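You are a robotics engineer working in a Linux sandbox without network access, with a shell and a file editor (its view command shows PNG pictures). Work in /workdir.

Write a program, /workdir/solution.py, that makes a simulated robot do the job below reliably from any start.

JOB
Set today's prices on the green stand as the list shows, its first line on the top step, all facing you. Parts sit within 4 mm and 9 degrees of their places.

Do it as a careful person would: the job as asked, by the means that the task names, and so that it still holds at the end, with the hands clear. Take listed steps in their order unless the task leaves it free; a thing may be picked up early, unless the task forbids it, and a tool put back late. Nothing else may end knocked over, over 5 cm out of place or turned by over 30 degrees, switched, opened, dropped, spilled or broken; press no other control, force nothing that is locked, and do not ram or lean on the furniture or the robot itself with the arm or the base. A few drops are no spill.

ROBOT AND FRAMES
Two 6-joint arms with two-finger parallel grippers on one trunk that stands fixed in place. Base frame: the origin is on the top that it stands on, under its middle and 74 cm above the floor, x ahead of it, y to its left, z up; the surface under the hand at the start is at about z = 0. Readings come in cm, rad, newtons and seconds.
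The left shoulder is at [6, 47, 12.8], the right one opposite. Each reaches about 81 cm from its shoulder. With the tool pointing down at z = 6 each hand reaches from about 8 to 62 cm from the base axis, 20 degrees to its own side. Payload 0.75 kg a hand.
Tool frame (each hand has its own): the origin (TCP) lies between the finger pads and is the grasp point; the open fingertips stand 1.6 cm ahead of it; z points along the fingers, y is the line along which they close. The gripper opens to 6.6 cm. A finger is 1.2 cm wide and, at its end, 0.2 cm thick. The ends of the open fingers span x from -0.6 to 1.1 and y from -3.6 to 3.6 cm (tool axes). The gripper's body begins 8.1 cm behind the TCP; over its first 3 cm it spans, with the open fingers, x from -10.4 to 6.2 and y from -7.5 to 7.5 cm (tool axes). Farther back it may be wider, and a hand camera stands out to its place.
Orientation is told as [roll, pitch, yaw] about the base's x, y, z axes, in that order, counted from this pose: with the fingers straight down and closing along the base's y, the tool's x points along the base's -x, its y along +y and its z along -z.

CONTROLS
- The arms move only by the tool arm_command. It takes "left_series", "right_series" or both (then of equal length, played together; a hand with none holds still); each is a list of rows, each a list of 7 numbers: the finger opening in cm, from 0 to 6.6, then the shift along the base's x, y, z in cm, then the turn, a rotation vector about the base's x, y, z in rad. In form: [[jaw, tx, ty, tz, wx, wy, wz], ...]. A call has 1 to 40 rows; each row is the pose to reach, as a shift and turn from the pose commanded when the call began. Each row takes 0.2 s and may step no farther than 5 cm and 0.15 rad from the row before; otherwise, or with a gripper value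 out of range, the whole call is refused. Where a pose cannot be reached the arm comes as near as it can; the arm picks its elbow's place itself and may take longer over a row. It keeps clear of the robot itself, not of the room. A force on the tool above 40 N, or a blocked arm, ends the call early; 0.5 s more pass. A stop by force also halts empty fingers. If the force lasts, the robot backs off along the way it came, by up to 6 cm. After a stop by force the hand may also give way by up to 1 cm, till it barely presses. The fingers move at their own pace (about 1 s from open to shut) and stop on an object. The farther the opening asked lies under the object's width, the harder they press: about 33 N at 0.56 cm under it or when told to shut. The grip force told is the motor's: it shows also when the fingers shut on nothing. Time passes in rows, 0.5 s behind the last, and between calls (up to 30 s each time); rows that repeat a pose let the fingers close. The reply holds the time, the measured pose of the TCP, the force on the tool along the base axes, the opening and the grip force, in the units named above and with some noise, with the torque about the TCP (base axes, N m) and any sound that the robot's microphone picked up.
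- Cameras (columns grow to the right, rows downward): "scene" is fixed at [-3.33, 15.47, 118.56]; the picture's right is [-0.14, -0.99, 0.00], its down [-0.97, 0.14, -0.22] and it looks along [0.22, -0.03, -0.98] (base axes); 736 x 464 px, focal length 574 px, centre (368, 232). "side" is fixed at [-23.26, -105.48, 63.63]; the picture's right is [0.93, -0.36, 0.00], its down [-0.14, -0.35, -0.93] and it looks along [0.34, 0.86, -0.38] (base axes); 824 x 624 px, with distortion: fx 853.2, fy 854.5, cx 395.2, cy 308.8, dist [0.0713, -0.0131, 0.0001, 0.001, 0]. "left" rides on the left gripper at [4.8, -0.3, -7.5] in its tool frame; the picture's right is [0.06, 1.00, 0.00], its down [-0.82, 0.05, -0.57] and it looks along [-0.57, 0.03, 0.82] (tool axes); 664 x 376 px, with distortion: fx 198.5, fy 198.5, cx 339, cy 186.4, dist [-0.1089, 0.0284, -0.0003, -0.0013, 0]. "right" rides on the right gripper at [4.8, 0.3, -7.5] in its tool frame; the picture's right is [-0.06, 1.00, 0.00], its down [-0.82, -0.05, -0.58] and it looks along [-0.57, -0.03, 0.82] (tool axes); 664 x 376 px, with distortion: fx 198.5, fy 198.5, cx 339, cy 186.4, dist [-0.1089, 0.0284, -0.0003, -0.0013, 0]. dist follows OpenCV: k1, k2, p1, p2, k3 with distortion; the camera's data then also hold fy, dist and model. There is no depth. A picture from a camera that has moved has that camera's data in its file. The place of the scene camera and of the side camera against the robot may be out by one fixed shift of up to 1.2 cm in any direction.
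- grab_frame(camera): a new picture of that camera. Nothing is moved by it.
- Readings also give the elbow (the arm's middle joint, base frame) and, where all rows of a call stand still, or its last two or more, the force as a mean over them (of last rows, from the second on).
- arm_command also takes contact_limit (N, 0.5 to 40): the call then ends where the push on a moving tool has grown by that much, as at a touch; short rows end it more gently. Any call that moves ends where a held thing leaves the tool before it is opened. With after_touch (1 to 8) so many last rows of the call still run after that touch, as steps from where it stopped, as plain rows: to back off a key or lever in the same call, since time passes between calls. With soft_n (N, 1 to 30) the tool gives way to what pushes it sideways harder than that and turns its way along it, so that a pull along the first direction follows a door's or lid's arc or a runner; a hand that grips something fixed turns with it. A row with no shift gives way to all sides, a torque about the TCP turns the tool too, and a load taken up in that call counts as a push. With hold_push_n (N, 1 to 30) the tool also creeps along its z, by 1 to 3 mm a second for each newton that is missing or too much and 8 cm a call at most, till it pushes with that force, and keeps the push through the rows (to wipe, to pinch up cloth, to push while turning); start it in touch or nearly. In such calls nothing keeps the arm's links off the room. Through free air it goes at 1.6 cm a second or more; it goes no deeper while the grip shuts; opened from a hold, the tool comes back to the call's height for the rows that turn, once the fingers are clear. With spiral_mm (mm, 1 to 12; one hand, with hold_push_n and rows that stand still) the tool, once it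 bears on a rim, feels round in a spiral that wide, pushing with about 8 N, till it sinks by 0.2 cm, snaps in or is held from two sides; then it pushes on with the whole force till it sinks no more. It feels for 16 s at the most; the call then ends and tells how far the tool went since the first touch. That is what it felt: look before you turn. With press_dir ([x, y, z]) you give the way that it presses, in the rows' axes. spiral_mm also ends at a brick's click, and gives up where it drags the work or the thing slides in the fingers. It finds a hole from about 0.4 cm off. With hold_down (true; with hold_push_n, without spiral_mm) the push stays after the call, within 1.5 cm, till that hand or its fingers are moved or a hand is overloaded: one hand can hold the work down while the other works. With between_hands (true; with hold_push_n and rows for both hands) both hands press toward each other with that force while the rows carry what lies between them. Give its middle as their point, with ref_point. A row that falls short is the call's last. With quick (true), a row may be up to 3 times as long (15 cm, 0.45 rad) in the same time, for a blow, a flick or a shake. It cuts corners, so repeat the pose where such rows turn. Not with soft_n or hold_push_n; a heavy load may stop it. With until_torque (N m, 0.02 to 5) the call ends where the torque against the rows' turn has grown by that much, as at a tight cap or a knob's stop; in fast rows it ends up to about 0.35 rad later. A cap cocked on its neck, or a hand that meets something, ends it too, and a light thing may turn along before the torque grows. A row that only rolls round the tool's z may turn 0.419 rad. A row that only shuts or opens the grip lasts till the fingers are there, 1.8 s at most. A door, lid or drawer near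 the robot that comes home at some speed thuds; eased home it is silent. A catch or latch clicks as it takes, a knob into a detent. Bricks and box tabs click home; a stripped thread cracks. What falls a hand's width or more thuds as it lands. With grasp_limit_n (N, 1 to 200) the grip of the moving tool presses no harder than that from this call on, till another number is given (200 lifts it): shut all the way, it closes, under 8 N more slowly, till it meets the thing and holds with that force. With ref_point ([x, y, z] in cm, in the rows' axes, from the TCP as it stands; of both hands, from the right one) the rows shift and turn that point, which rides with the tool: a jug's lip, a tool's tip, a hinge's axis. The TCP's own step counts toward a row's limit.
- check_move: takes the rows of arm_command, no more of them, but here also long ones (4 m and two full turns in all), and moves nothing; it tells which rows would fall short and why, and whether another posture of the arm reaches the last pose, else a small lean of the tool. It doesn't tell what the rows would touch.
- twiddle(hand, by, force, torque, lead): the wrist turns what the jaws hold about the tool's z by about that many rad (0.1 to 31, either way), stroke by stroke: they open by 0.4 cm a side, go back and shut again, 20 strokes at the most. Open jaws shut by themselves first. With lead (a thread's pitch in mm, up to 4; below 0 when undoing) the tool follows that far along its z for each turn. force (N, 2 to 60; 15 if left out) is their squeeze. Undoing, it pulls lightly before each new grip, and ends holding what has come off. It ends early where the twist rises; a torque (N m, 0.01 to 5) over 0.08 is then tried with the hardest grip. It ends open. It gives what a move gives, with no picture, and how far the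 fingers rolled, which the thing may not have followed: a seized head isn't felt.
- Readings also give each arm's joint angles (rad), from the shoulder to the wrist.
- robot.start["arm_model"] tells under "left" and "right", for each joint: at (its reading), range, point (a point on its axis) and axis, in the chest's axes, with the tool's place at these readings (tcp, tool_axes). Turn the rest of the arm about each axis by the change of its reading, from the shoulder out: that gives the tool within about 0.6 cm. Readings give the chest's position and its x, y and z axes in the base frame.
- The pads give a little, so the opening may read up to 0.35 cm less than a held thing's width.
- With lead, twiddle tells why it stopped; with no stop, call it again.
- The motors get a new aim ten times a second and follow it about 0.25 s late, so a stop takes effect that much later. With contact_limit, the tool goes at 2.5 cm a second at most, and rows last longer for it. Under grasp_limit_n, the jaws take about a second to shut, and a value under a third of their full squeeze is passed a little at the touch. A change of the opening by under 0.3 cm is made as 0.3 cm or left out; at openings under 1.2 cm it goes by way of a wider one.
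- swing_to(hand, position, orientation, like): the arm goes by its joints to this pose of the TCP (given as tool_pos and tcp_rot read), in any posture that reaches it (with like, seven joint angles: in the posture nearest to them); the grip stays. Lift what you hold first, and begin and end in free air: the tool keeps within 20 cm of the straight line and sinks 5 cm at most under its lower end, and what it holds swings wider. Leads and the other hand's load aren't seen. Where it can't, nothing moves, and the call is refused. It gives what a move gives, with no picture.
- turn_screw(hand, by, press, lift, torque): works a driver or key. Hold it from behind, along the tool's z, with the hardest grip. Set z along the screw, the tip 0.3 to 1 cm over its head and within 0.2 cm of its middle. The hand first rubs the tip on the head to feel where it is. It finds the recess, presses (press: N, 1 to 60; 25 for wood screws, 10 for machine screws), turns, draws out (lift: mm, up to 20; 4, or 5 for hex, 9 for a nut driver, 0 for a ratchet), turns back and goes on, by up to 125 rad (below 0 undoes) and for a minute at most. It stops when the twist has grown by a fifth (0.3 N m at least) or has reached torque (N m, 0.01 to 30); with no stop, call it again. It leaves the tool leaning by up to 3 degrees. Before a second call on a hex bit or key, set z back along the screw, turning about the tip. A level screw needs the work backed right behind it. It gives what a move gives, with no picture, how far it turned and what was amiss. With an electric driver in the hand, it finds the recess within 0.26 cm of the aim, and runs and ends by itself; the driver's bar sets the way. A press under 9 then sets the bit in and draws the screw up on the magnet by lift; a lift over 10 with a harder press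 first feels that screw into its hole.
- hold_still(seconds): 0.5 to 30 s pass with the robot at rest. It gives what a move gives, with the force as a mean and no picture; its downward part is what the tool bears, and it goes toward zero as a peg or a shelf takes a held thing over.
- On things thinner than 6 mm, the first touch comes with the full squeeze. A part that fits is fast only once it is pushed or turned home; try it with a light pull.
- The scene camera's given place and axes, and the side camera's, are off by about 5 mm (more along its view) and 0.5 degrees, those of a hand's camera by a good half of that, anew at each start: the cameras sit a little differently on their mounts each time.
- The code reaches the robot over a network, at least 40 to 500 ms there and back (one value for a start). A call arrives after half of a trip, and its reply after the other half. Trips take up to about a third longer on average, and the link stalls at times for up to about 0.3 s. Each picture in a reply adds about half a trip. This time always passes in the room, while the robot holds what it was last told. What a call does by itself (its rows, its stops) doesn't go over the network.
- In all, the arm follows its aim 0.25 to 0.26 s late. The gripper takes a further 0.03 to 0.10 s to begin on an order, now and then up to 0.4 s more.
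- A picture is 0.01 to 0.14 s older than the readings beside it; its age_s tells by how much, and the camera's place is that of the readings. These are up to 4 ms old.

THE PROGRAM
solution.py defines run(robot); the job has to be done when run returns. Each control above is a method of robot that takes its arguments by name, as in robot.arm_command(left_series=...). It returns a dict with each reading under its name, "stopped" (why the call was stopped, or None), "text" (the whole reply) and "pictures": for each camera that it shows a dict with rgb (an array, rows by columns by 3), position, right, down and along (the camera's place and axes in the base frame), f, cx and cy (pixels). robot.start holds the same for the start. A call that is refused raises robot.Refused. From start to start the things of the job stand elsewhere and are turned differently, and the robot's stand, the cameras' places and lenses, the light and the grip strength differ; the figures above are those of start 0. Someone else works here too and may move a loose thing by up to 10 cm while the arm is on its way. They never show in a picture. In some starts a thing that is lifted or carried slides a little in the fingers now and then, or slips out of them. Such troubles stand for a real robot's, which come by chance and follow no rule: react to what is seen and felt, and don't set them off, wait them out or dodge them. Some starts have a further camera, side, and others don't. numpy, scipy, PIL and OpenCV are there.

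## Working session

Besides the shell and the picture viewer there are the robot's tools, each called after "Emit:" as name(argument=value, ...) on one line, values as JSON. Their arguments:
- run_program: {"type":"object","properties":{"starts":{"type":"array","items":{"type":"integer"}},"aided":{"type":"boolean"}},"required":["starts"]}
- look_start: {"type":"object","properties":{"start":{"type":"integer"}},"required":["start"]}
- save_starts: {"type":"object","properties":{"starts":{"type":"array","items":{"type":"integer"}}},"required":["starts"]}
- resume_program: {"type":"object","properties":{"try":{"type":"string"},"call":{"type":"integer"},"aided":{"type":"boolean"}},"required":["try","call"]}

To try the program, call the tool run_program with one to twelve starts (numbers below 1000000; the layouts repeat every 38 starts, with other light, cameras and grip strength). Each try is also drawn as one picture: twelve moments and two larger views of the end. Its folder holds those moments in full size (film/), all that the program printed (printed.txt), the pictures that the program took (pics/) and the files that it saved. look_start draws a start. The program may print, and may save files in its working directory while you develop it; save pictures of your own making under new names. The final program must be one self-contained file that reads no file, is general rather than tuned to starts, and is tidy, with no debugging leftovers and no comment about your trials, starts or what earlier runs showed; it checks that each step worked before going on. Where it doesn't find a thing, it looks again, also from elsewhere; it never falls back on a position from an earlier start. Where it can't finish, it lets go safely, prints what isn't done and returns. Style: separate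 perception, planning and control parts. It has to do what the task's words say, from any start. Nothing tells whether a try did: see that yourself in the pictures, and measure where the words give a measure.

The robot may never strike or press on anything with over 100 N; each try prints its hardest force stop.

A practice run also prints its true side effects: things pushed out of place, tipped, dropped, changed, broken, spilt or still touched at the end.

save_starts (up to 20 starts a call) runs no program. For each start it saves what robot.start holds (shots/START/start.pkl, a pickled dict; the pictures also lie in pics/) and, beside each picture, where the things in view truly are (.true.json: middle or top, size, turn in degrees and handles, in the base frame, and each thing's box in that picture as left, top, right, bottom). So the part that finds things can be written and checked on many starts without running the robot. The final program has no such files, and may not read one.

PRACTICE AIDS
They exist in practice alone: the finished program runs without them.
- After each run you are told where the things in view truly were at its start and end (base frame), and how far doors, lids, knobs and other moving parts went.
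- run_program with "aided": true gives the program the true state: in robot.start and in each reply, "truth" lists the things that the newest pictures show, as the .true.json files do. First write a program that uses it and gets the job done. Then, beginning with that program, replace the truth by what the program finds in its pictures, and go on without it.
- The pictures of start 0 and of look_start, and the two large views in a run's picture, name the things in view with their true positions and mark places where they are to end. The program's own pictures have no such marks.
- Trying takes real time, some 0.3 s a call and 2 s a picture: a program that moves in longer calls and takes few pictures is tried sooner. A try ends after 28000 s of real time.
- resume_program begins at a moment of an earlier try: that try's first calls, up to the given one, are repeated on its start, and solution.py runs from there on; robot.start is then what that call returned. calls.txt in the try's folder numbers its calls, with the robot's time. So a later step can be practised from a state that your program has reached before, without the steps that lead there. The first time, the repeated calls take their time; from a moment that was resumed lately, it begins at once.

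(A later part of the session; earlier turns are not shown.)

```bash
cd /workdir && tail -75 runs/019_start202/calls.txt | tr '\n' ';'; echo; ls runs/019_start202/pics | grep png | tail -40 | tr '\n' ' '; cat src/d_stray.py src/b_parts.py
```

```text
420 654.3 s arm_command;421 654.6 s grab_frame;422 656.8 s arm_command;423 657.1 s grab_frame;424 659.4 s arm_command;425 659.6 s grab_frame;426 665.2 s arm_command;427 665.5 s grab_frame;428 667.7 s arm_command;429 667.9 s grab_frame;430 670.0 s arm_command;431 670.3 s grab_frame;432 672.6 s arm_command;433 672.9 s grab_frame;434 678.4 s arm_command;435 678.6 s grab_frame;436 680.8 s arm_command;437 681.0 s grab_frame;438 683.1 s arm_command;439 683.4 s grab_frame;440 685.8 s arm_command;441 686.0 s grab_frame;442 692.8 s arm_command;443 696.7 s arm_command;444 697.0 s grab_frame;445 697.4 s check_move;446 699.6 s arm_command;447 699.9 s grab_frame;448 702.6 s arm_command;449 702.8 s grab_frame;450 704.9 s arm_command;451 705.2 s grab_frame;452 707.5 s arm_command;453 711.0 s arm_command;454 711.2 s grab_frame;455 714.8 s arm_command;456 715.1 s grab_frame;457 717.0 s arm_command;458 717.3 s grab_frame;459 719.1 s arm_command;460 719.4 s grab_frame;461 721.4 s arm_command;462 721.6 s grab_frame;463 723.8 s arm_command;464 724.0 s grab_frame;465 726.0 s arm_command;466 728.1 s arm_command;467 728.4 s grab_frame;468 733.1 s arm_command;469 735.9 s arm_command;470 736.2 s grab_frame;471 736.7 s check_move;472 738.9 s arm_command;473 739.1 s grab_frame;474 741.9 s arm_command;475 742.2 s grab_frame;476 744.3 s arm_command;477 744.5 s grab_frame;478 746.9 s arm_command;479 751.3 s arm_command;480 751.5 s grab_frame;481 753.9 s arm_command;482 754.4 s grab_frame;483 756.3 s arm_command;484 756.6 s grab_frame;485 758.5 s arm_command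;486 758.8 s grab_frame;487 760.7 s arm_command;488 761.0 s grab_frame;489 763.1 s arm_command;490 763.4 s grab_frame;491 765.3 s arm_command;492 767.5 s arm_command;493 767.7 s grab_frame;494 772.1 s arm_command;
448_right.png 451_left.png 454_left.png 456_left.png 458_left.png 460_left.png 467_left.png 469_left.png 471_left.png 473_left.png 475_left.png 477_left.png 479_left.png 481_left.png 483_left.png 485_left.png 487_left.png 489_left.png 493_right.png 496_right.png 498_right.png 500_right.png 503_right.png 505_right.png 507_right.png 509_right.png 511_right.png 513_right.png 516_right.png 520_left.png 523_left.png 525_left.png 527_left.png 530_left.png 532_left.png 534_left.png 536_left.png 538_left.png 540_left.png 543_left.png 

# =============================================================================
# Perception: a piece that has fallen, searched for in several views at once
# =============================================================================

SIDES = np.array([[0, 1, 0], [0, 0, 1], [0, -1, 0], [0, 0, -1]])


class Evidence:
    """What one view holds of a fallen piece: edges that nothing known explains, and its colour."""

    def __init__(self, view, fixtures, piece):
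        self.view, self.eye = view, view.pose[:3, 3]
        smooth = cv2.GaussianBlur(view.rgb, (0, 0), 0.9)
        across, down = (cv2.Sobel(tint(smooth), -1, *order) for order in ((1, 0), (0, 1)))
        edges = cv2.Canny(np.int16(1000 * across), np.int16(1000 * down), 55, 110, L2gradient=True) / 255
        known = np.zeros(edges.shape, np.uint8)
        pixels = np.stack(np.meshgrid(np.arange(0, view.width, 2), np.arange(0, view.height, 2)), -1) + 0.5
        rays, depth = unit(view.rays(pixels.reshape(-1, 2))), np.inf
        for fixture in fixtures:
            placed, model = inverse(view.pose) @ fixture.pose, fixture.model(0.08)
            for pixel in model.outline(view, placed, model.edges(view, placed)[0])[0]:
                cv2.circle(known, np.int32(pixel + 0.5).tolist(), 1, 1, -1)
            depth = np.minimum(depth, model.cast(inverse(placed)[:3, 3], rays @ placed[:3, :3])[0])
        self.depth = depth.reshape(pixels.shape[:2])
        doubled = np.angle(np.sum((across + 1j * down) ** 2, 2))
        self.edges = np.dstack([np.cos(doubled), np.sin(doubled)]) * (edges * (1 - 0.6 * known))[..., None]
        self.blurred = None
        bare = [fixture.colour if (seen := bare_colour(view, fixture)) is None else seen for fixture in fixtures]
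        own, other = (np.min([np.linalg.norm(chroma(smooth) - chroma(colour), axis=2) for colour in colours], 0)
                      for colours in ((piece.colour, WHITE), bare))
        self.likeness = np.clip(3 * other / (own + other) - 0.7, 0, 1)

    def blur(self, width):
        self.blurred = 2.5 * width * cv2.GaussianBlur(self.edges, (0, 0), width) @ [1, 1j]

    def sample(self, image, points):
        """An image's values at points of the base frame, whether they are in sight, and their pixels."""
        local = np.float32(points - self.eye) @ np.float32(self.view.pose[:3, :3])
        pixels = self.view.project(local) + 0.5
        shown = self.view.shows(pixels)
        columns, rows = np.moveaxis(pixels.astype(int) * shown[..., None], -1, 0)
        shown &= np.linalg.norm(local, axis=-1) < self.depth[rows // 2, columns // 2] + 0.3
        return image[rows, columns], shown, pixels

    def weigh(self, size, centres, axes, rims):
        """For boxes of this size: how much of their outline is matched, how much shows, and how alike they look."""
        eye = np.einsum("ni,nij->nj", self.eye - centres, axes)
        side_shows = np.sign(eye @ SIDES.T - np.abs(SIDES) @ size / 2)
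        faces = np.stack([side_shows ** 2, -side_shows]) * np.sign(eye[:, :1]) * size[0] / 2
        edges, shown, pixels = self.sample(self.blurred, rims + faces[..., None, None] * axes[:, None, None, :, 0])
        doubled = 2 * np.angle(np.gradient(pixels @ [1, 1j], axis=-1))
        matched = np.clip(-np.real(edges * np.exp(-1j * doubled)), -0.2, 0.8) * shown
        alike, inner_shown, _ = self.sample(self.likeness, 0.3 * centres[:, None] + 0.7 * rims[:, :, 0])
        return matched.mean((0, 2, 3)), shown.mean((0, 2, 3)), np.where(inner_shown, alike, 0.8).mean(1)


def ground(fixtures, points, slots=()):
    """The height of the table, the step or, for the slots given, the slot's floor under each point."""
    heights = np.zeros(points.shape[:-1])
    for fixture in fixtures:
        x, y, _ = np.moveaxis(transform(inverse(fixture.pose), points), -1, 0)
        levels = [(low, high, high[2]) for low, high, *_ in fixture.steps]
        levels += [(*slot.opening()[:2], slot.floor[2]) for slot in fixture.slots if slot in slots]
        for low, high, height in levels:
            heights[(x > low[0]) & (x < high[0]) & (y > low[1]) & (y < high[1])] = height
    return heights


def rim_points(size, centres, axes, shares):
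    """Points along the four sides of boxes, at these shares of the way from each side's middle to its end."""
    rim = (SIDES[:, None] + np.cross(SIDES, [1, 0, 0])[:, None] * shares[:, None]) * size / 2
    return centres[:, None, None] + np.einsum("nij,skj->nski", axes, rim)


def empty_slots(fixtures, spot):
    """The empty slots, those nearest to a spot first."""
    return sorted((slot for fixture in fixtures for slot in fixture.slots if slot.piece is None),
                  key=lambda slot: np.linalg.norm(slot.seat()[:2, 3] - spot[:2]))


class Search:
    """Looks for a piece that has its foot in one of some empty slots: seated, leaning or cocked."""

    def __init__(self, views, fixtures, piece, slots):
        self.fixtures, self.slots, self.size = fixtures, slots, piece.high - piece.low
        self.evidence = [Evidence(view, fixtures, piece) for view in views]
        self.dice = np.random.default_rng(0)

    def gap(self, centres, axes):
        """How far the piece would have to sink from each of these poses till it rests."""
        points = rim_points(self.size, centres, axes, np.linspace(-1, 1, 6, endpoint=False))
        return np.min(points[..., 2] - ground(self.fixtures, points, self.slots), (1, 2))

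    def doubt(self, centres, axes):
        """What speaks against these poses: floating, toppling, or a foot that is in none of the slots."""
        floating = np.clip(np.abs(self.gap(centres, axes)) - 0.2, 0, 1.5)
        toppling = np.maximum(0.78 - axes[:, 2, 2], 0) + np.maximum(0.92 - axes[:, 0, 0], 0)
        feet = np.array([transform(inverse(slot.seat()), centres - axes @ MIDDLE) for slot in self.slots])
        astray = np.maximum(np.abs(feet) - [0.45, 2.0, 2.0], 0).sum(-1).min(0)
        return 0.1 * floating + 3 * toppling + astray

    def score(self, centres, axes):
        rims = rim_points(self.size, centres, axes, np.linspace(-0.83, 0.83, 6))
        rims[..., 2] = np.maximum(rims[..., 2], ground(self.fixtures, rims))
        matched, shown, alike = np.mean([each.weigh(self.size, centres, axes, rims) for each in self.evidence], 0)
        return matched / np.maximum(shown, 0.5) + 0.3 * alike - self.doubt(centres, axes)

    def guesses(self):
        for slot, (shift, roll) in itertools.product(self.slots, ((0.2, 0.05), (0.8, 0.35))):
            axes = turn(self.dice.normal(0, [roll, 0.15, 0.05], (2500, 3))) @ slot.seat()[:3, :3]
            centres = self.dice.normal(slot.seat()[:3, 3], [0.15, shift, 0], (2500, 3)) + axes @ MIDDLE * [1, 0, 1]
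            centres[:, 2] -= self.gap(centres, axes)
            best = np.argsort(-self.score(centres, axes))[:15]
            yield centres[best], axes[best]

    def climb(self, centres, axes, stride):
        """Try small changes to each pose and keep the best of each; the best poses come first."""
        steps = self.dice.normal(0, stride, (len(centres), 2000 // len(centres), 6))
        steps[:, 0] = 0
        centres = (centres[:, None] + steps[..., :3]).reshape(-1, 3)
        axes = turn(steps[..., 3:].reshape(-1, 3) / 3) @ np.repeat(axes, steps.shape[1], 0)
        scores = self.score(centres, axes).reshape(steps.shape[:2])
        best = (scores.argmax(1) + steps.shape[1] * np.arange(len(scores)))[np.argsort(-scores.max(1))]
        return centres[best], axes[best]

    def best(self):
        """The pose that the views bear out best, and its score."""
        centres = axes = None
        for width, keep in ((3.5, 90), (2.2, 45), (1.4, 18), (0.9, 6)):
            for each in self.evidence:
                each.blur(width)
            if centres is None:
                centres, axes = map(np.concatenate, zip(*self.guesses()))
            for stride in np.geomspace(0.09, 0.025, 8) * width:
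                centres, axes = self.climb(centres[:keep], axes[:keep], stride)
        return pose(centres[0], axes[0]) @ pose(-MIDDLE), self.score(centres, axes)[0]


def find_standing(views, fixtures, piece, spot):
    """The pose of a piece in one of the slots near a spot, borne out by its digit or its rim's colour; or None."""
    found, score = Search(views, fixtures, piece, empty_slots(fixtures, spot)[:3]).best()
    score += 0.1 * np.mean([shows_rim(view, inverse(view.pose) @ found, piece) for view in views])
    if piece.width == TILE_WIDTH:
        readings = [read_tile(view, inverse(view.pose) @ found) for view in views]
        score += 0.1 * any(digit == piece.digit and legibility > 0 for digit, legibility in readings)
    dev("found", score=score, known=0, centre=transform(found, MIDDLE), turn=np.degrees(turn_vector(found[:3, :3])), found=found, spot=spot, piece=piece, near=empty_slots(fixtures, spot)[0].fixture.name, views=len(views), fixtures={f.name: (f.pose, [s.piece and (s.piece.width, s.piece.colour, s.trust) for s in f.slots]) for f in fixtures})  # DEV
    return found if score > 0.71 else None

# =============================================================================
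# The parts: sizes and rough colours of the pieces, the stand and the racks
#
# A fixture's frame has x from its front to its back and z up. A piece's frame sits in the middle
# of its foot, with y along its width and z up; its face looks along -x.
# =============================================================================

TABLE = np.array([170.0, 155.0, 120.0])
GREEN = ((25, 80, 42), (20, 64, 34))
WOOD = ((125, 88, 48), (100, 68, 38))
CREAM = (200, 190, 140)
WHITE = (215, 208, 200)
PAPER = (215, 205, 185)

TILE_WIDTH, CARD_WIDTH, PIECE_HEIGHT, PIECE_THICKNESS = 4.0, 8.0, 6.0, 0.5
MIDDLE = np.array([0, 0, PIECE_HEIGHT / 2])
SLOT_GAP, SLOT_END_PLAY = 0.87, 0.2
ROW_PITCH = 5.2
STEPS = 4


class Piece:
    """A number tile or a produce card. Its legibility stays 0 until it has been read."""

    def __init__(self, width, colour=WHITE, digit=None, legibility=0.0):
        self.width, self.colour = width, np.array(colour, float)
        self.digit, self.legibility = digit, legibility
        self.low = np.array([-PIECE_THICKNESS / 2, -width / 2, 0])
        self.high = np.array([PIECE_THICKNESS / 2, width / 2, PIECE_HEIGHT])

    def box(self, foot=(0, 0, 0), trust=1.0):
        return self.low + foot, self.high + foot, self.colour, 0.68 * self.colour, trust

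    def corners(self):
        return np.array(list(itertools.product(*zip(self.low, self.high))))

    def top(self):
        return np.linspace([0, -0.4 * self.width, PIECE_HEIGHT], [0, 0.4 * self.width, PIECE_HEIGHT], 20)


class Slot:
    """A pocket that holds one piece upright.

    offset is the piece's pose against its seat, and trust tells how far its edges may serve as landmarks.
    """

    def __init__(self, fixture, row, column, mouth, width, depth):
        self.fixture, self.row, self.column = fixture, row, column
        self.mouth, self.width, self.depth = np.array(mouth, float), width, depth
        self.floor = self.mouth - [0, 0, depth]
        self.note(None)

    def note(self, piece, trust=0.0, offset=np.eye(4)):
        self.piece, self.trust, self.offset = piece, trust, offset

    def __str__(self):
        return f"slot {self.column + 1} of step {self.row + 1} of the {self.fixture.name}"

    def seat(self):
        """The pose, in the base frame, of a piece that sits here."""
        return self.fixture.pose @ pose(self.floor)

    def is_seated(self):
        away = difference(self.offset @ pose(MIDDLE), pose(MIDDLE))
        return self.piece is not None and np.all(np.abs(away) < [0.4, 0.25, 0.25, 0.06, 0.15, 0.1])

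    def opening(self):
        half = np.array([SLOT_GAP / 2, self.width / 2 + SLOT_END_PLAY, 0.005])
        shade = 0.22 * np.array(self.fixture.colour)
        return self.mouth - half, self.mouth + half, shade, shade, 0.5


class Fixture:
    """The stand or a rack."""

    def __init__(self, name, colour):
        self.name, self.colour = name, colour
        self.steps, self.marks, self.slots = [], [], []
        self.pose = None

    def model(self, spacing=0.4):
        contents = [slot.piece.box(slot.floor, slot.trust) if slot.piece else slot.opening() for slot in self.slots]
        return Model(self.steps + self.marks + contents, spacing)


def make_stand():
    """Four steps, each with a card slot and three tile slots behind cream strips."""
    stand = Fixture("green stand", GREEN[0])
    columns = ((8.5, CARD_WIDTH), (0.5, TILE_WIDTH), (-5.1, TILE_WIDTH), (-10.3, TILE_WIDTH))
    for row in range(STEPS):
        front, top = ROW_PITCH * row - 9.4, 2.0 + 2.2 * row
        stand.steps.append(([front, -14, 0], [min(front + ROW_PITCH, 9.4), 14, top], *GREEN, 1))
        for column, (y, width) in enumerate(columns):
            half = width / 2 + 0.09
            stand.marks.append(([front + 0.38, y - half, top], [front + 0.92, y + half, top + 0.03], CREAM, CREAM, 1))
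            stand.slots.append(Slot(stand, row, column, [front + 1.6, y, top], width, 1.6))
    return stand


def make_rack(side):
    """Wooden steps, each with two tile slots and, at the outer end, a card slot; taken as full until read."""
    rack = Fixture(side + " rack", WOOD[0])
    rows, outward = (3, 1) if side == "left" else (4, -1)
    columns = ((-7, TILE_WIDTH), (-2, TILE_WIDTH), (5, CARD_WIDTH))
    for row in range(rows):
        x, top = ROW_PITCH * (row - (rows - 1) / 2), 1.5 + 1.2 * row
        front, back = x - (2.7 if row else 1.6), x + (2.5 if row < rows - 1 else 1.6)
        rack.steps.append(([front, -10, 0], [back, 10, top], *WOOD, 1))
        for column, (y, width) in enumerate(columns):
            slot = Slot(rack, row, column, [x, outward * y, top], width, 1.2)
            slot.note(Piece(width), trust=float(width == TILE_WIDTH))
            rack.slots.append(slot)
    return rack
```

```bash
cd /workdir && cat src/f_plan.py; cat exp/d_stray_general.py | head -150
```

```text
# =============================================================================
# Planning
# =============================================================================

DOWN = np.diag([-1.0, 1.0, -1.0])
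OUTWARD = {"left": 1, "right": -1}
WIDE_OPEN, AJAR = 6.6, 3.0
PADS = np.array([0.3, 0, 1.2])
COMFORTABLE_STRETCH = 56.5
LEAN_RANGE = (-0.2, 0.86)
CLEARANCE = 2.5
HUE_TOLERANCE = 0.55


def working_axes(side, lean=0.0):
    """Fingers down and closing along x, the camera on the arm's own side, leaning away from it."""
    outward = OUTWARD[side]
    return turn([-outward * lean, 0, 0]) @ turn([0, 0, -outward * np.pi / 2]) @ DOWN


def rest_pose(side, lean=0.0):
    return pose([25, 52 * OUTWARD[side], 27], working_axes(side, lean))


def grasp_pose(side, piece, lean, inward=0.0):
    """The tool in the piece's frame: the fingertips pinch its faces, a card's nearer to the camera."""
    axes = working_axes(side, lean)
    along = OUTWARD[side] * (0.3 * (piece.width - TILE_WIDTH) - inward)
    return pose([0, along, PIECE_HEIGHT - 1.9 + 0.5 * lean] - axes @ PADS, axes)


def skyline(fixtures, first, last, margin):
    """Height of the highest thing near the straight way between two points."""
    way = np.linspace(first[:3], last[:3], 40)
    top = 0.0
    for fixture in fixtures:
        model = fixture.model()
        local = transform(inverse(fixture.pose), way)[:, None, :2]
        near = np.all((local > model.low[:, :2] - margin) & (local < model.high[:, :2] + margin), axis=2).any(0)
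        top = max([top, *model.high[near, 2]])
    return top


def carrying_height(fixtures, piece, first, last):
    """How high a piece's foot has to be carried between two points."""
    return skyline(fixtures, first, last, np.array([2.5, piece.width / 2 + 2.5])) + CLEARANCE


def choose_lean(chain, side, piece, target):
    """The least lean of the hand with which the arm holds the piece well over its target."""
    over = raised(target.seat(), PIECE_HEIGHT + CLEARANCE)
    for lean in np.radians(np.arange(6 if piece.width == TILE_WIDTH else 12, 46, 3)):
        if chain.stretch(over @ grasp_pose(side, piece, lean)) < COMFORTABLE_STRETCH:
            break
    return lean


def mismatch(piece, target, lines):
    """How badly a piece fits what the list asks for in a slot of the stand; from 1 on it is wrong."""
    line = lines[STEPS - 1 - target.row]
    if piece.width != target.width or not piece.legibility:
        return np.inf
    if target.column == 0:
        return hue_gap(piece.colour, line.colour) / HUE_TOLERANCE
    return 0.0 if piece.digit == line.digits[target.column - 1] else np.inf


def plan_moves(lines, stand, racks, chains):
    """(side, source, target) for each empty slot of the stand that a piece in the racks fits.

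    The steps are filled from the bottom up, so the hand never works in front of taller pieces,
    and within a step the far reaches come first, while the leaning hand has room.
    """
    targets = [slot for slot in stand.slots if slot.piece is None]
    sources = [(side, slot) for side, rack in racks.items() for slot in rack.slots if slot.piece]
    costs = np.full((len(targets), len(sources)), 1e3)
    for (i, target), (j, (side, source)) in itertools.product(enumerate(targets), enumerate(sources)):
        wrong = mismatch(source.piece, target, lines)
        if wrong < 1:
            costs[i, j] = 20 * wrong + (chains[side].stretch(target.seat() @ pose(axes=DOWN)) / 50) ** 4
    moves = [(*sources[j], targets[i]) for i, j in zip(*linear_sum_assignment(costs)) if costs[i, j] < 1e3]
    return sorted(moves, key=lambda move: (move[2].row, -chains[move[0]].stretch(move[2].seat() @ pose(axes=DOWN))))


# =============================================================================
# Perception: a piece that has fallen, searched for in several views at once
# =============================================================================

class Evidence:
    """What one view holds of a fallen piece: edges that nothing known explains, and its colour."""

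    SIDES = np.array([[0, 1, 0], [0, 0, 1], [0, -1, 0], [0, 0, -1]])

    def __init__(self, view, fixtures, piece):
        self.view, self.eye = view, view.pose[:3, 3]
        smooth = cv2.GaussianBlur(view.rgb, (0, 0), 0.9)
        across, down = (cv2.Sobel(tint(smooth), -1, *order) for order in ((1, 0), (0, 1)))
        edges = cv2.Canny(np.int16(1000 * across), np.int16(1000 * down), 55, 110, L2gradient=True) / 255
        known = np.zeros(edges.shape, np.uint8)
        pixels = np.stack(np.meshgrid(np.arange(0, view.width, 2), np.arange(0, view.height, 2)), -1) + 0.5
        rays, depth = unit(view.rays(pixels.reshape(-1, 2))), np.inf
        for fixture in fixtures:
            placed, model = inverse(view.pose) @ fixture.pose, fixture.model(0.08)
            for pixel in model.outline(view, placed, model.edges(view, placed)[0])[0]:
                cv2.circle(known, np.int32(pixel + 0.5).tolist(), 1, 1, -1)
            depth = np.minimum(depth, model.cast(inverse(placed)[:3, 3], rays @ placed[:3, :3])[0])
        self.depth = depth.reshape(pixels.shape[:2])
        doubled = np.angle(np.sum((across + 1j * down) ** 2, 2))
        self.edges = np.dstack([np.cos(doubled), np.sin(doubled)]) * (edges * (1 - 0.6 * known))[..., None]
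        self.blurred = None
        bare = [fixture.colour if (seen := bare_colour(view, fixture)) is None else seen for fixture in fixtures]
        own, other = (np.min([np.linalg.norm(chroma(smooth) - chroma(colour), axis=2) for colour in colours], 0)
                      for colours in ((piece.colour, WHITE), bare))
        self.likeness = np.clip(3 * other / (own + other) - 0.7, 0, 1)

    def blur(self, width):
        self.blurred = 2.5 * width * cv2.GaussianBlur(self.edges, (0, 0), width) @ [1, 1j]

    def sample(self, image, points):
        """An image's values at points of the base frame, whether they are in sight, and their pixels."""
        local = np.float32(points - self.eye) @ np.float32(self.view.pose[:3, :3])
        pixels = self.view.project(local) + 0.5
        shown = self.view.shows(pixels)
        columns, rows = np.moveaxis(pixels.astype(int) * shown[..., None], -1, 0)
        shown &= np.linalg.norm(local, axis=-1) < self.depth[rows // 2, columns // 2] + 0.3
        return image[rows, columns], shown, pixels

    def weigh(self, size, centres, axes, count):
        """For boxes of this size: how much of their outline is matched, how much shows, and how alike they look."""
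        along = np.cross(self.SIDES, [1, 0, 0])[:, None] * (np.arange(1 - count, count, 2) / count)[:, None]
        arms = np.einsum("nij,skj->nski", axes, (self.SIDES[:, None] + along) * size / 2)
        eye = np.einsum("ni,nij->nj", self.eye - centres, axes)
        side_shows = np.sign(eye @ self.SIDES.T - np.abs(self.SIDES) @ size / 2)
        faces = np.stack([side_shows ** 2, -side_shows]) * np.sign(eye[:, :1]) * size[0] / 2
        outline = centres[:, None, None] + arms + faces[..., None, None] * axes[:, None, None, :, 0]
        edges, shown, pixels = self.sample(self.blurred, outline)
        doubled = 2 * np.angle(np.gradient(pixels @ [1, 1j], axis=-1))
        matched = np.clip(-np.real(edges * np.exp(-1j * doubled)), -0.2, 0.8) * shown
        alike, inner_shown, _ = self.sample(self.likeness, centres[:, None] + 0.7 * arms[:, :, 0])
        return matched.mean((0, 2, 3)), shown.mean((0, 2, 3)), np.where(inner_shown, alike, 0.8).mean(1)


def ground(fixtures, points):
    """The height of the table, the step, the empty slot's floor or the known piece under each point."""
    heights = np.zeros(points.shape[:-1])
    for fixture in fixtures:
        x, y, _ = np.moveaxis(transform(inverse(fixture.pose), points), -1, 0)
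        blocks = [step[:2] for step in fixture.steps]
        for slot in fixture.slots:
            low, high = slot.opening()[:2]
            blocks.append(slot.piece.box(slot.floor)[:2] if slot.piece else (low, high - [0, 0, slot.depth]))
        for low, high in blocks:
            heights[(x > low[0]) & (x < high[0]) & (y > low[1]) & (y < high[1])] = high[2]
    return heights


def hover(fixtures, size, centres, axes):
    """How far boxes would have to sink till they touch the ground."""
    grid = np.array([(0, y, z) for y, z in itertools.product(range(-3, 4), repeat=2) if 3 in (abs(y), abs(z))])
    points = centres[:, None] + np.einsum("nij,kj->nki", axes, grid * size / 6)
    return np.min(points[..., 2] - ground(fixtures, points), 1) - np.abs(axes[:, 2, 0]) * size[0] / 2


def empty_slots(fixtures, spot):
    """The empty slots, those nearest to a spot first."""
    return sorted((slot for fixture in fixtures for slot in fixture.slots if slot.piece is None),
                  key=lambda slot: np.linalg.norm(slot.seat()[:2, 3] - spot[:2]))


def resting_guesses(fixtures, size, spot, dice):
    """Poses in which a piece may have come to rest near a spot: in an empty slot, on an edge or lying."""
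    kinds = [(slot.seat(), 2500, [0.3, 0.5, 0], [0.3, 0.15, 0.05]) for slot in empty_slots(fixtures, spot)[:3]]
    kinds += [(pose(spot, turn(tip)), count, [4, 4, 0], [0.1, 0.2, 3])
              for tip, count in (([0, 0, 0], 8000), ([np.pi / 2, 0, 0], 8000), ([0, np.pi / 2, 0], 20000))]
    for start, count, shift, sway in kinds:
        angles = dice.normal(0, sway, (count, 3))
        axes = turn(angles * [1, 1, 0]) @ turn(angles * [0, 0, 1]) @ start[:3, :3]
        centres = dice.normal(start[:3, 3], shift, (count, 3))
        centres[:, 2] -= hover(fixtures, size, centres, axes)
        yield centres, axes


def find_fallen(views, fixtures, piece, spot):
    """The pose of a piece that fell near a spot, taken as the least turned of those that look alike, and its score."""
    size, dice = piece.high - piece.low, np.random.default_rng(0)
    evidence = [Evidence(view, fixtures, piece) for view in views]

    def score(centres, axes, count):
        matched, shown, alike = np.mean([each.weigh(size, centres, axes, count) for each in evidence], 0)
        unsupported = np.clip(np.abs(hover(fixtures, size, centres, axes) + 0.1) - 0.25, 0, 1.5)
        away = np.linalg.norm((centres - spot)[:, :2], axis=1)
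        return matched / np.maximum(shown, 0.6) + 0.3 * alike - 0.1 * unsupported - 0.005 * away

    for each in evidence:
        each.blur(4.0)
    kept = []
    for centres, axes in resting_guesses(fixtures, size, spot, dice):
        best = np.argsort(-score(centres, axes, 3))[:10 + len(centres) // 500]
        kept.append((centres[best], axes[best]))
    centres, axes = map(np.concatenate, zip(*kept))
    for width, keep in ((3.5, 60), (2.2, 20), (1.4, 6), (0.9, 1)):
        for each in evidence:
            each.blur(width)
        for stride in np.geomspace(0.09, 0.025, 8) * width:
            steps = dice.normal(0, stride, (len(centres), 2400 // len(centres), 6))
            steps[:, 0] = 0
            centres = (centres[:, None] + steps[..., :3]).reshape(-1, 3)
            axes = turn(steps[..., 3:].reshape(-1, 3) / 3) @ np.repeat(axes, steps.shape[1], 0)
            scores = score(centres, axes, 6).reshape(steps.shape[:2])
            best = scores.argmax(1) + steps.shape[1] * np.arange(len(scores))
            centres, axes = centres[best], axes[best]
        best = np.argsort(-scores.max(1))[:keep]
        centres, axes = centres[best], axes[best]
    alike = [axes[0] * flip for flip in ([1, 1, 1], [1, -1, -1], [-1, 1, -1], [-1, -1, 1])]
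    return pose(centres[0], max(alike, key=np.trace)) @ pose(-MIDDLE), scores.max()
```

```bash
cd /workdir && ls runs/019_start202/pics | grep png | tr '\n' ' ' | cut -c1-4000; cat mont.py
```

```text
000_left.png 000_right.png 000_scene.png 000_side.png 004_scene.png 007_left.png 009_left.png 011_right.png 014_right.png 016_right.png 020_left.png 022_left.png 024_scene.png 028_right.png 032_right.png 034_right.png 037_right.png 041_right.png 043_right.png 046_right.png 048_right.png 050_right.png 053_right.png 055_right.png 058_right.png 060_right.png 064_right.png 066_right.png 070_right.png 073_right.png 075_right.png 079_right.png 081_right.png 084_right.png 086_right.png 088_right.png 091_right.png 093_right.png 097_right.png 101_left.png 104_left.png 106_left.png 109_left.png 112_left.png 115_left.png 117_left.png 120_left.png 122_left.png 124_left.png 126_left.png 129_left.png 131_left.png 134_left.png 138_right.png 141_right.png 144_right.png 146_right.png 149_right.png 152_right.png 154_right.png 156_right.png 158_right.png 160_right.png 163_right.png 166_right.png 170_left.png 173_left.png 175_left.png 177_left.png 181_left.png 183_left.png 185_left.png 187_left.png 189_left.png 191_left.png 194_left.png 197_left.png 201_right.png 204_right.png 206_right.png 208_right.png 212_right.png 214_right.png 216_right.png 218_right.png 220_right.png 222_right.png 225_right.png 228_right.png 231_left.png 235_left.png 237_left.png 239_left.png 242_left.png 244_left.png 247_left.png 249_left.png 251_left.png 253_left.png 255_left.png 258_left.png 260_left.png 264_left.png 266_left.png 268_left.png 271_left.png 274_left.png 276_left.png 278_left.png 280_left.png 282_left.png 284_left.png 287_left.png 291_right.png 294_right.png 296_right.png 298_right.png 300_right.png 304_right.png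 306_right.png 308_right.png 310_right.png 312_right.png 314_right.png 316_right.png 319_right.png 322_right.png 325_right.png 327_right.png 329_right.png 332_right.png 334_right.png 336_right.png 339_right.png 341_right.png 343_right.png 345_right.png 347_right.png 349_right.png 351_right.png 354_right.png 358_left.png 361_left.png 363_left.png 365_left.png 368_left.png 370_left.png 372_left.png 374_left.png 377_left.png 379_left.png 381_left.png 384_left.png 387_right.png 390_right.png 392_right.png 394_right.png 398_right.png 400_right.png 402_right.png 404_right.png 406_right.png 408_right.png 410_right.png 412_right.png 415_right.png 417_right.png 421_right.png 423_right.png 425_right.png 427_right.png 429_right.png 432_right.png 434_right.png 436_right.png 438_right.png 440_right.png 442_right.png 445_right.png 448_right.png 451_left.png 454_left.png 456_left.png 458_left.png 460_left.png 467_left.png 469_left.png 471_left.png 473_left.png 475_left.png 477_left.png 479_left.png 481_left.png 483_left.png 485_left.png 487_left.png 489_left.png 493_right.png 496_right.png 498_right.png 500_right.png 503_right.png 505_right.png 507_right.png 509_right.png 511_right.png 513_right.png 516_right.png 520_left.png 523_left.png 525_left.png 527_left.png 530_left.png 532_left.png 534_left.png 536_left.png 538_left.png 540_left.png 543_left.png 
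import cv2,numpy as np,sys
def mont(ims,cols,w,h):
    rows=(len(ims)+cols-1)//cols
    M=np.zeros((rows*h,cols*w,3),np.uint8)
    for i,im in enumerate(ims):
        s=min(w/im.shape[1],h/im.shape[0])
        r=cv2.resize(im,(int(im.shape[1]*s),int(im.shape[0]*s)),interpolation=cv2.INTER_AREA if s<1 else cv2.INTER_CUBIC)
        if r.ndim==2: r=np.dstack([r]*3)
        M[(i//cols)*h:(i//cols)*h+r.shape[0],(i%cols)*w:(i%cols)*w+r.shape[1]]=r
    return M
if __name__=='__main__':
    out,cols,w,h=sys.argv[1],*map(int,sys.argv[2:5])
    cv2.imwrite(out,mont([cv2.imread(f) for f in sys.argv[5:]],cols,w,h))
```

```bash
cd /workdir && P=runs/019_start202/pics; python mont.py v/m202.png 2 664 376 $P/458_left.png $P/460_left.png $P/467_left.png $P/469_left.png $P/471_left.png $P/473_left.png $P/477_left.png $P/479_left.png
```

```text
(no output)
```

View /workdir/v/m202.png

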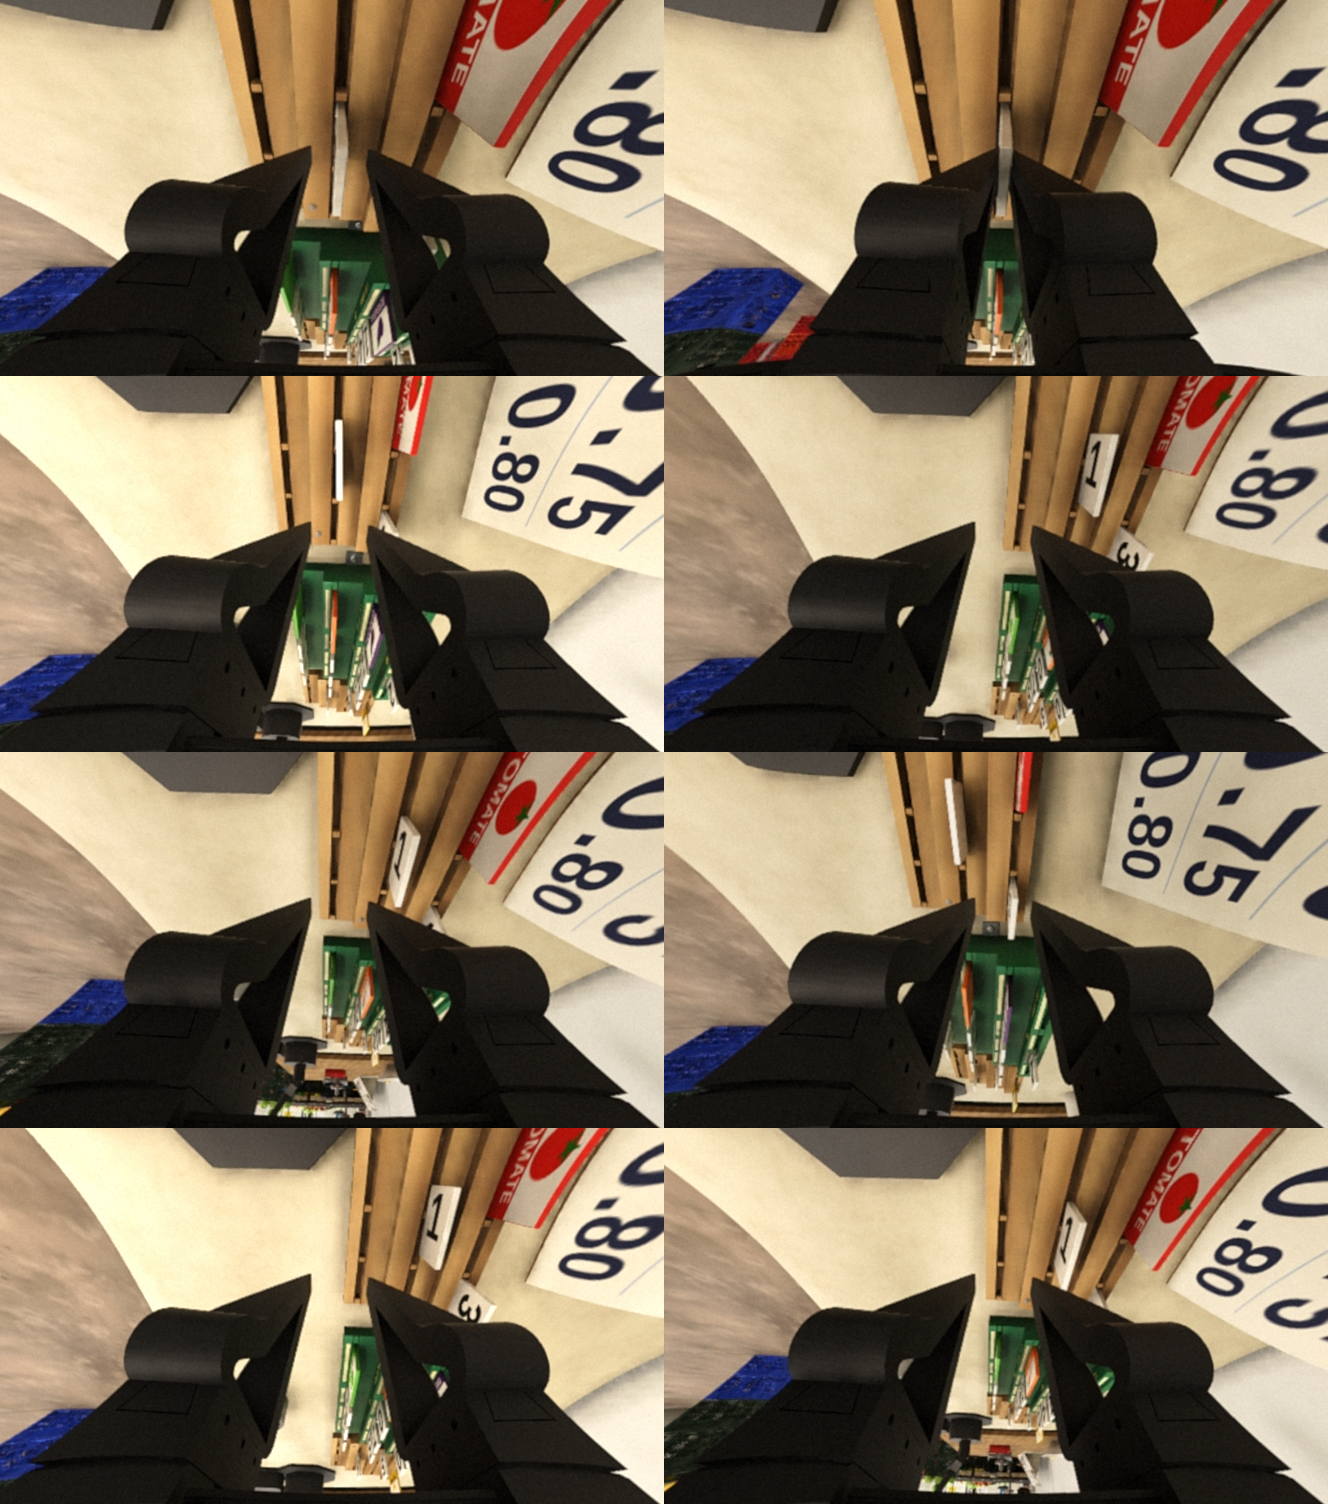

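```bash
cd /workdir && cat mkdrops.py; ls runs | sed 's/_start.*//' | uniq -c | tr '\n' ' '; grep -l -E "find_standing|Search" t*.py; cat exp/drop.py; ls -la v/*.pkl *.pkl 2>/dev/null
```

```text
"""collect drop samples -> v/drops.pkl"""
from lg import *
import __main__, types
mod=types.ModuleType('solution');mod.Piece=Piece;sys.modules['solution']=mod
out=[]
for r in sys.argv[1:]:
 for d in sorted(glob.glob(f'/workdir/runs/{r}*')):
  L=load(os.path.basename(d));T0=[t for t in L[0][1]['reply']['truth']]
  for i,(k,e) in enumerate(L):
    if k=='grab_frame': tr=e['reply'].get('truth',[])
    if k=='gripped': cur=None
    if k=='drop':
        before=tr;cur=dict(key=f"{os.path.basename(d)}:{i}",**{a:b for a,b in e.items() if a!='pic'},views=[],truth=[],before=tr);out.append(cur)
    if k=='look' and out and 'cur' in dir() and cur and e['opening']>6:
        cur['views'].append((i,e['pic'],e['tool']@e['mount'],e['mount'],e['fit']['count'],e['fit']['share']))
        cur['truth']+=[t for t in tr if 'centre' in t and t not in cur['truth']]
for m in out:
    c=transform(m['seat'],[0,0,3]);b=min(m['before'],key=lambda t:np.linalg.norm(t.get('centre',[0,0,0])-c))
    cand=[t for t in m['truth'] if t['name']==b['name']] if np.linalg.norm(b['centre']-c)<2.3 else []
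    m['t']=t=min(cand,key=lambda t:np.linalg.norm(t['centre']-c),default=None)
    print(m['key'][9:],m['side'][0],m['slot'],'k',m['k'],len(m['views']),t and ((np.array(t['centre'])-b['centre']).round(1).tolist(),t['yaw']+90,t['tilt']),end=' | ')
pickle.dump(out,open('v/drops.pkl','wb'))
      1 003       2 004       1 005       1 006       4 007       1 008       1 009      12 010      12 011      12 012       6 013       4 014      12 015      12 016      12 017       6 018      12 019 t34.py
t35.py

def _exp(robot):
    job = Job(robot); rng = np.random.default_rng(int(abs(robot.start["left_tool_pos"][0]) * 1000 + abs(robot.start["right_tool_pos"][1]) * 100))
    job.find_fixtures()
    for hand in job.hands.values(): hand.calibrate()
    for side in ("right", "left"): job.survey_rack(side)
    job.read_prices()
    list(job.fixed_views())
    for _ in range(rng.integers(0, 9)):
        job.move(*job.plan()[0], 0.0)
    slots = [(s, sl) for s, r in job.racks.items() for sl in rng.permutation(r.slots) if sl.piece]
    truth = robot.grab_frame(camera="scene")["truth"]; bad = []
    for side, slot in slots:
        c = transform(slot.seat(), [0, 0, 3])
        if min(np.linalg.norm(t["centre"] - c) for t in robot.start["truth"] if "centre" in t) > 2.3: continue
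        if any(abs(b[0] - c[0]) < 6 and abs(b[1] - c[1]) < 4 for b in bad): continue
        with attempt():
            hand = job.use(side); piece = slot.piece
            hand.pick(slot, np.radians(rng.choice([6, 12, 18, 30])), job.fixtures)
            here = hand.arm.commanded(); zs = [0.84, 2.95, 5.7, 8.4, 10.5, 11.4, 11.4]; k = int(rng.integers(1, 4))
            hand.arm.note(robot.arm_command(**{side + "_series": [[0.0 if i < k else 1.3, 0, 0, z, 0, 0, 0] for i, z in enumerate(zs)]}))
            hand.arm.friction.travelled([hand.arm.joints - hand.arm.chain.solve(here, hand.arm.joints)])
            hand.piece = None; hand.arm.jaw = WIDE_OPEN
            dev("drop", side=side, slot=(slot.row, slot.column), piece=piece, k=k, seat=slot.seat(), fixtures=[(f.name, f.pose, [None if s.piece is None else (s.piece.width, s.piece.colour, s.trust) for s in f.slots]) for f in job.fixtures])
            for x, y, z, lean in ((0, 1, 14, 0), (-8, 0, 13, 0), (-4, 4, 11, 0.3), (3, -2, 14, -0.15)):
                with attempt():
                    hand.travel([slot.seat() @ pose([x, y * OUTWARD[side], z], working_axes(side, lean))], 4.5)
                    hand.look(slot.fixture)
            truth = [e for k_, e in _LOG if k_ == "grab_frame"][-1]["reply"]["truth"]
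            bad += [t["centre"] for t in truth if t.get("tilt", 0) > 8]
            slot.piece, slot.trust = piece, 0.0
    for hand in job.hands.values(): hand.park()
    list(job.fixed_views())
_run = _exp
-rw-r--r-- 1 agent agent    454664 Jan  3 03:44 v/drops.pkl
-rw-r--r-- 1 agent agent   1099043 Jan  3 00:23 v/faces.pkl
-rw-r--r-- 1 agent agent   1061501 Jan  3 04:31 v/found.pkl
-rw-r--r-- 1 agent agent  24279484 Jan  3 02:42 v/held.pkl
-rw-r--r-- 1 agent agent 269914013 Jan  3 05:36 v/lists.pkl
-rw-r--r-- 1 agent agent     13091 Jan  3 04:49 v/res0.pkl
-rw-r--r-- 1 agent agent     13089 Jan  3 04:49 v/res1.pkl
```

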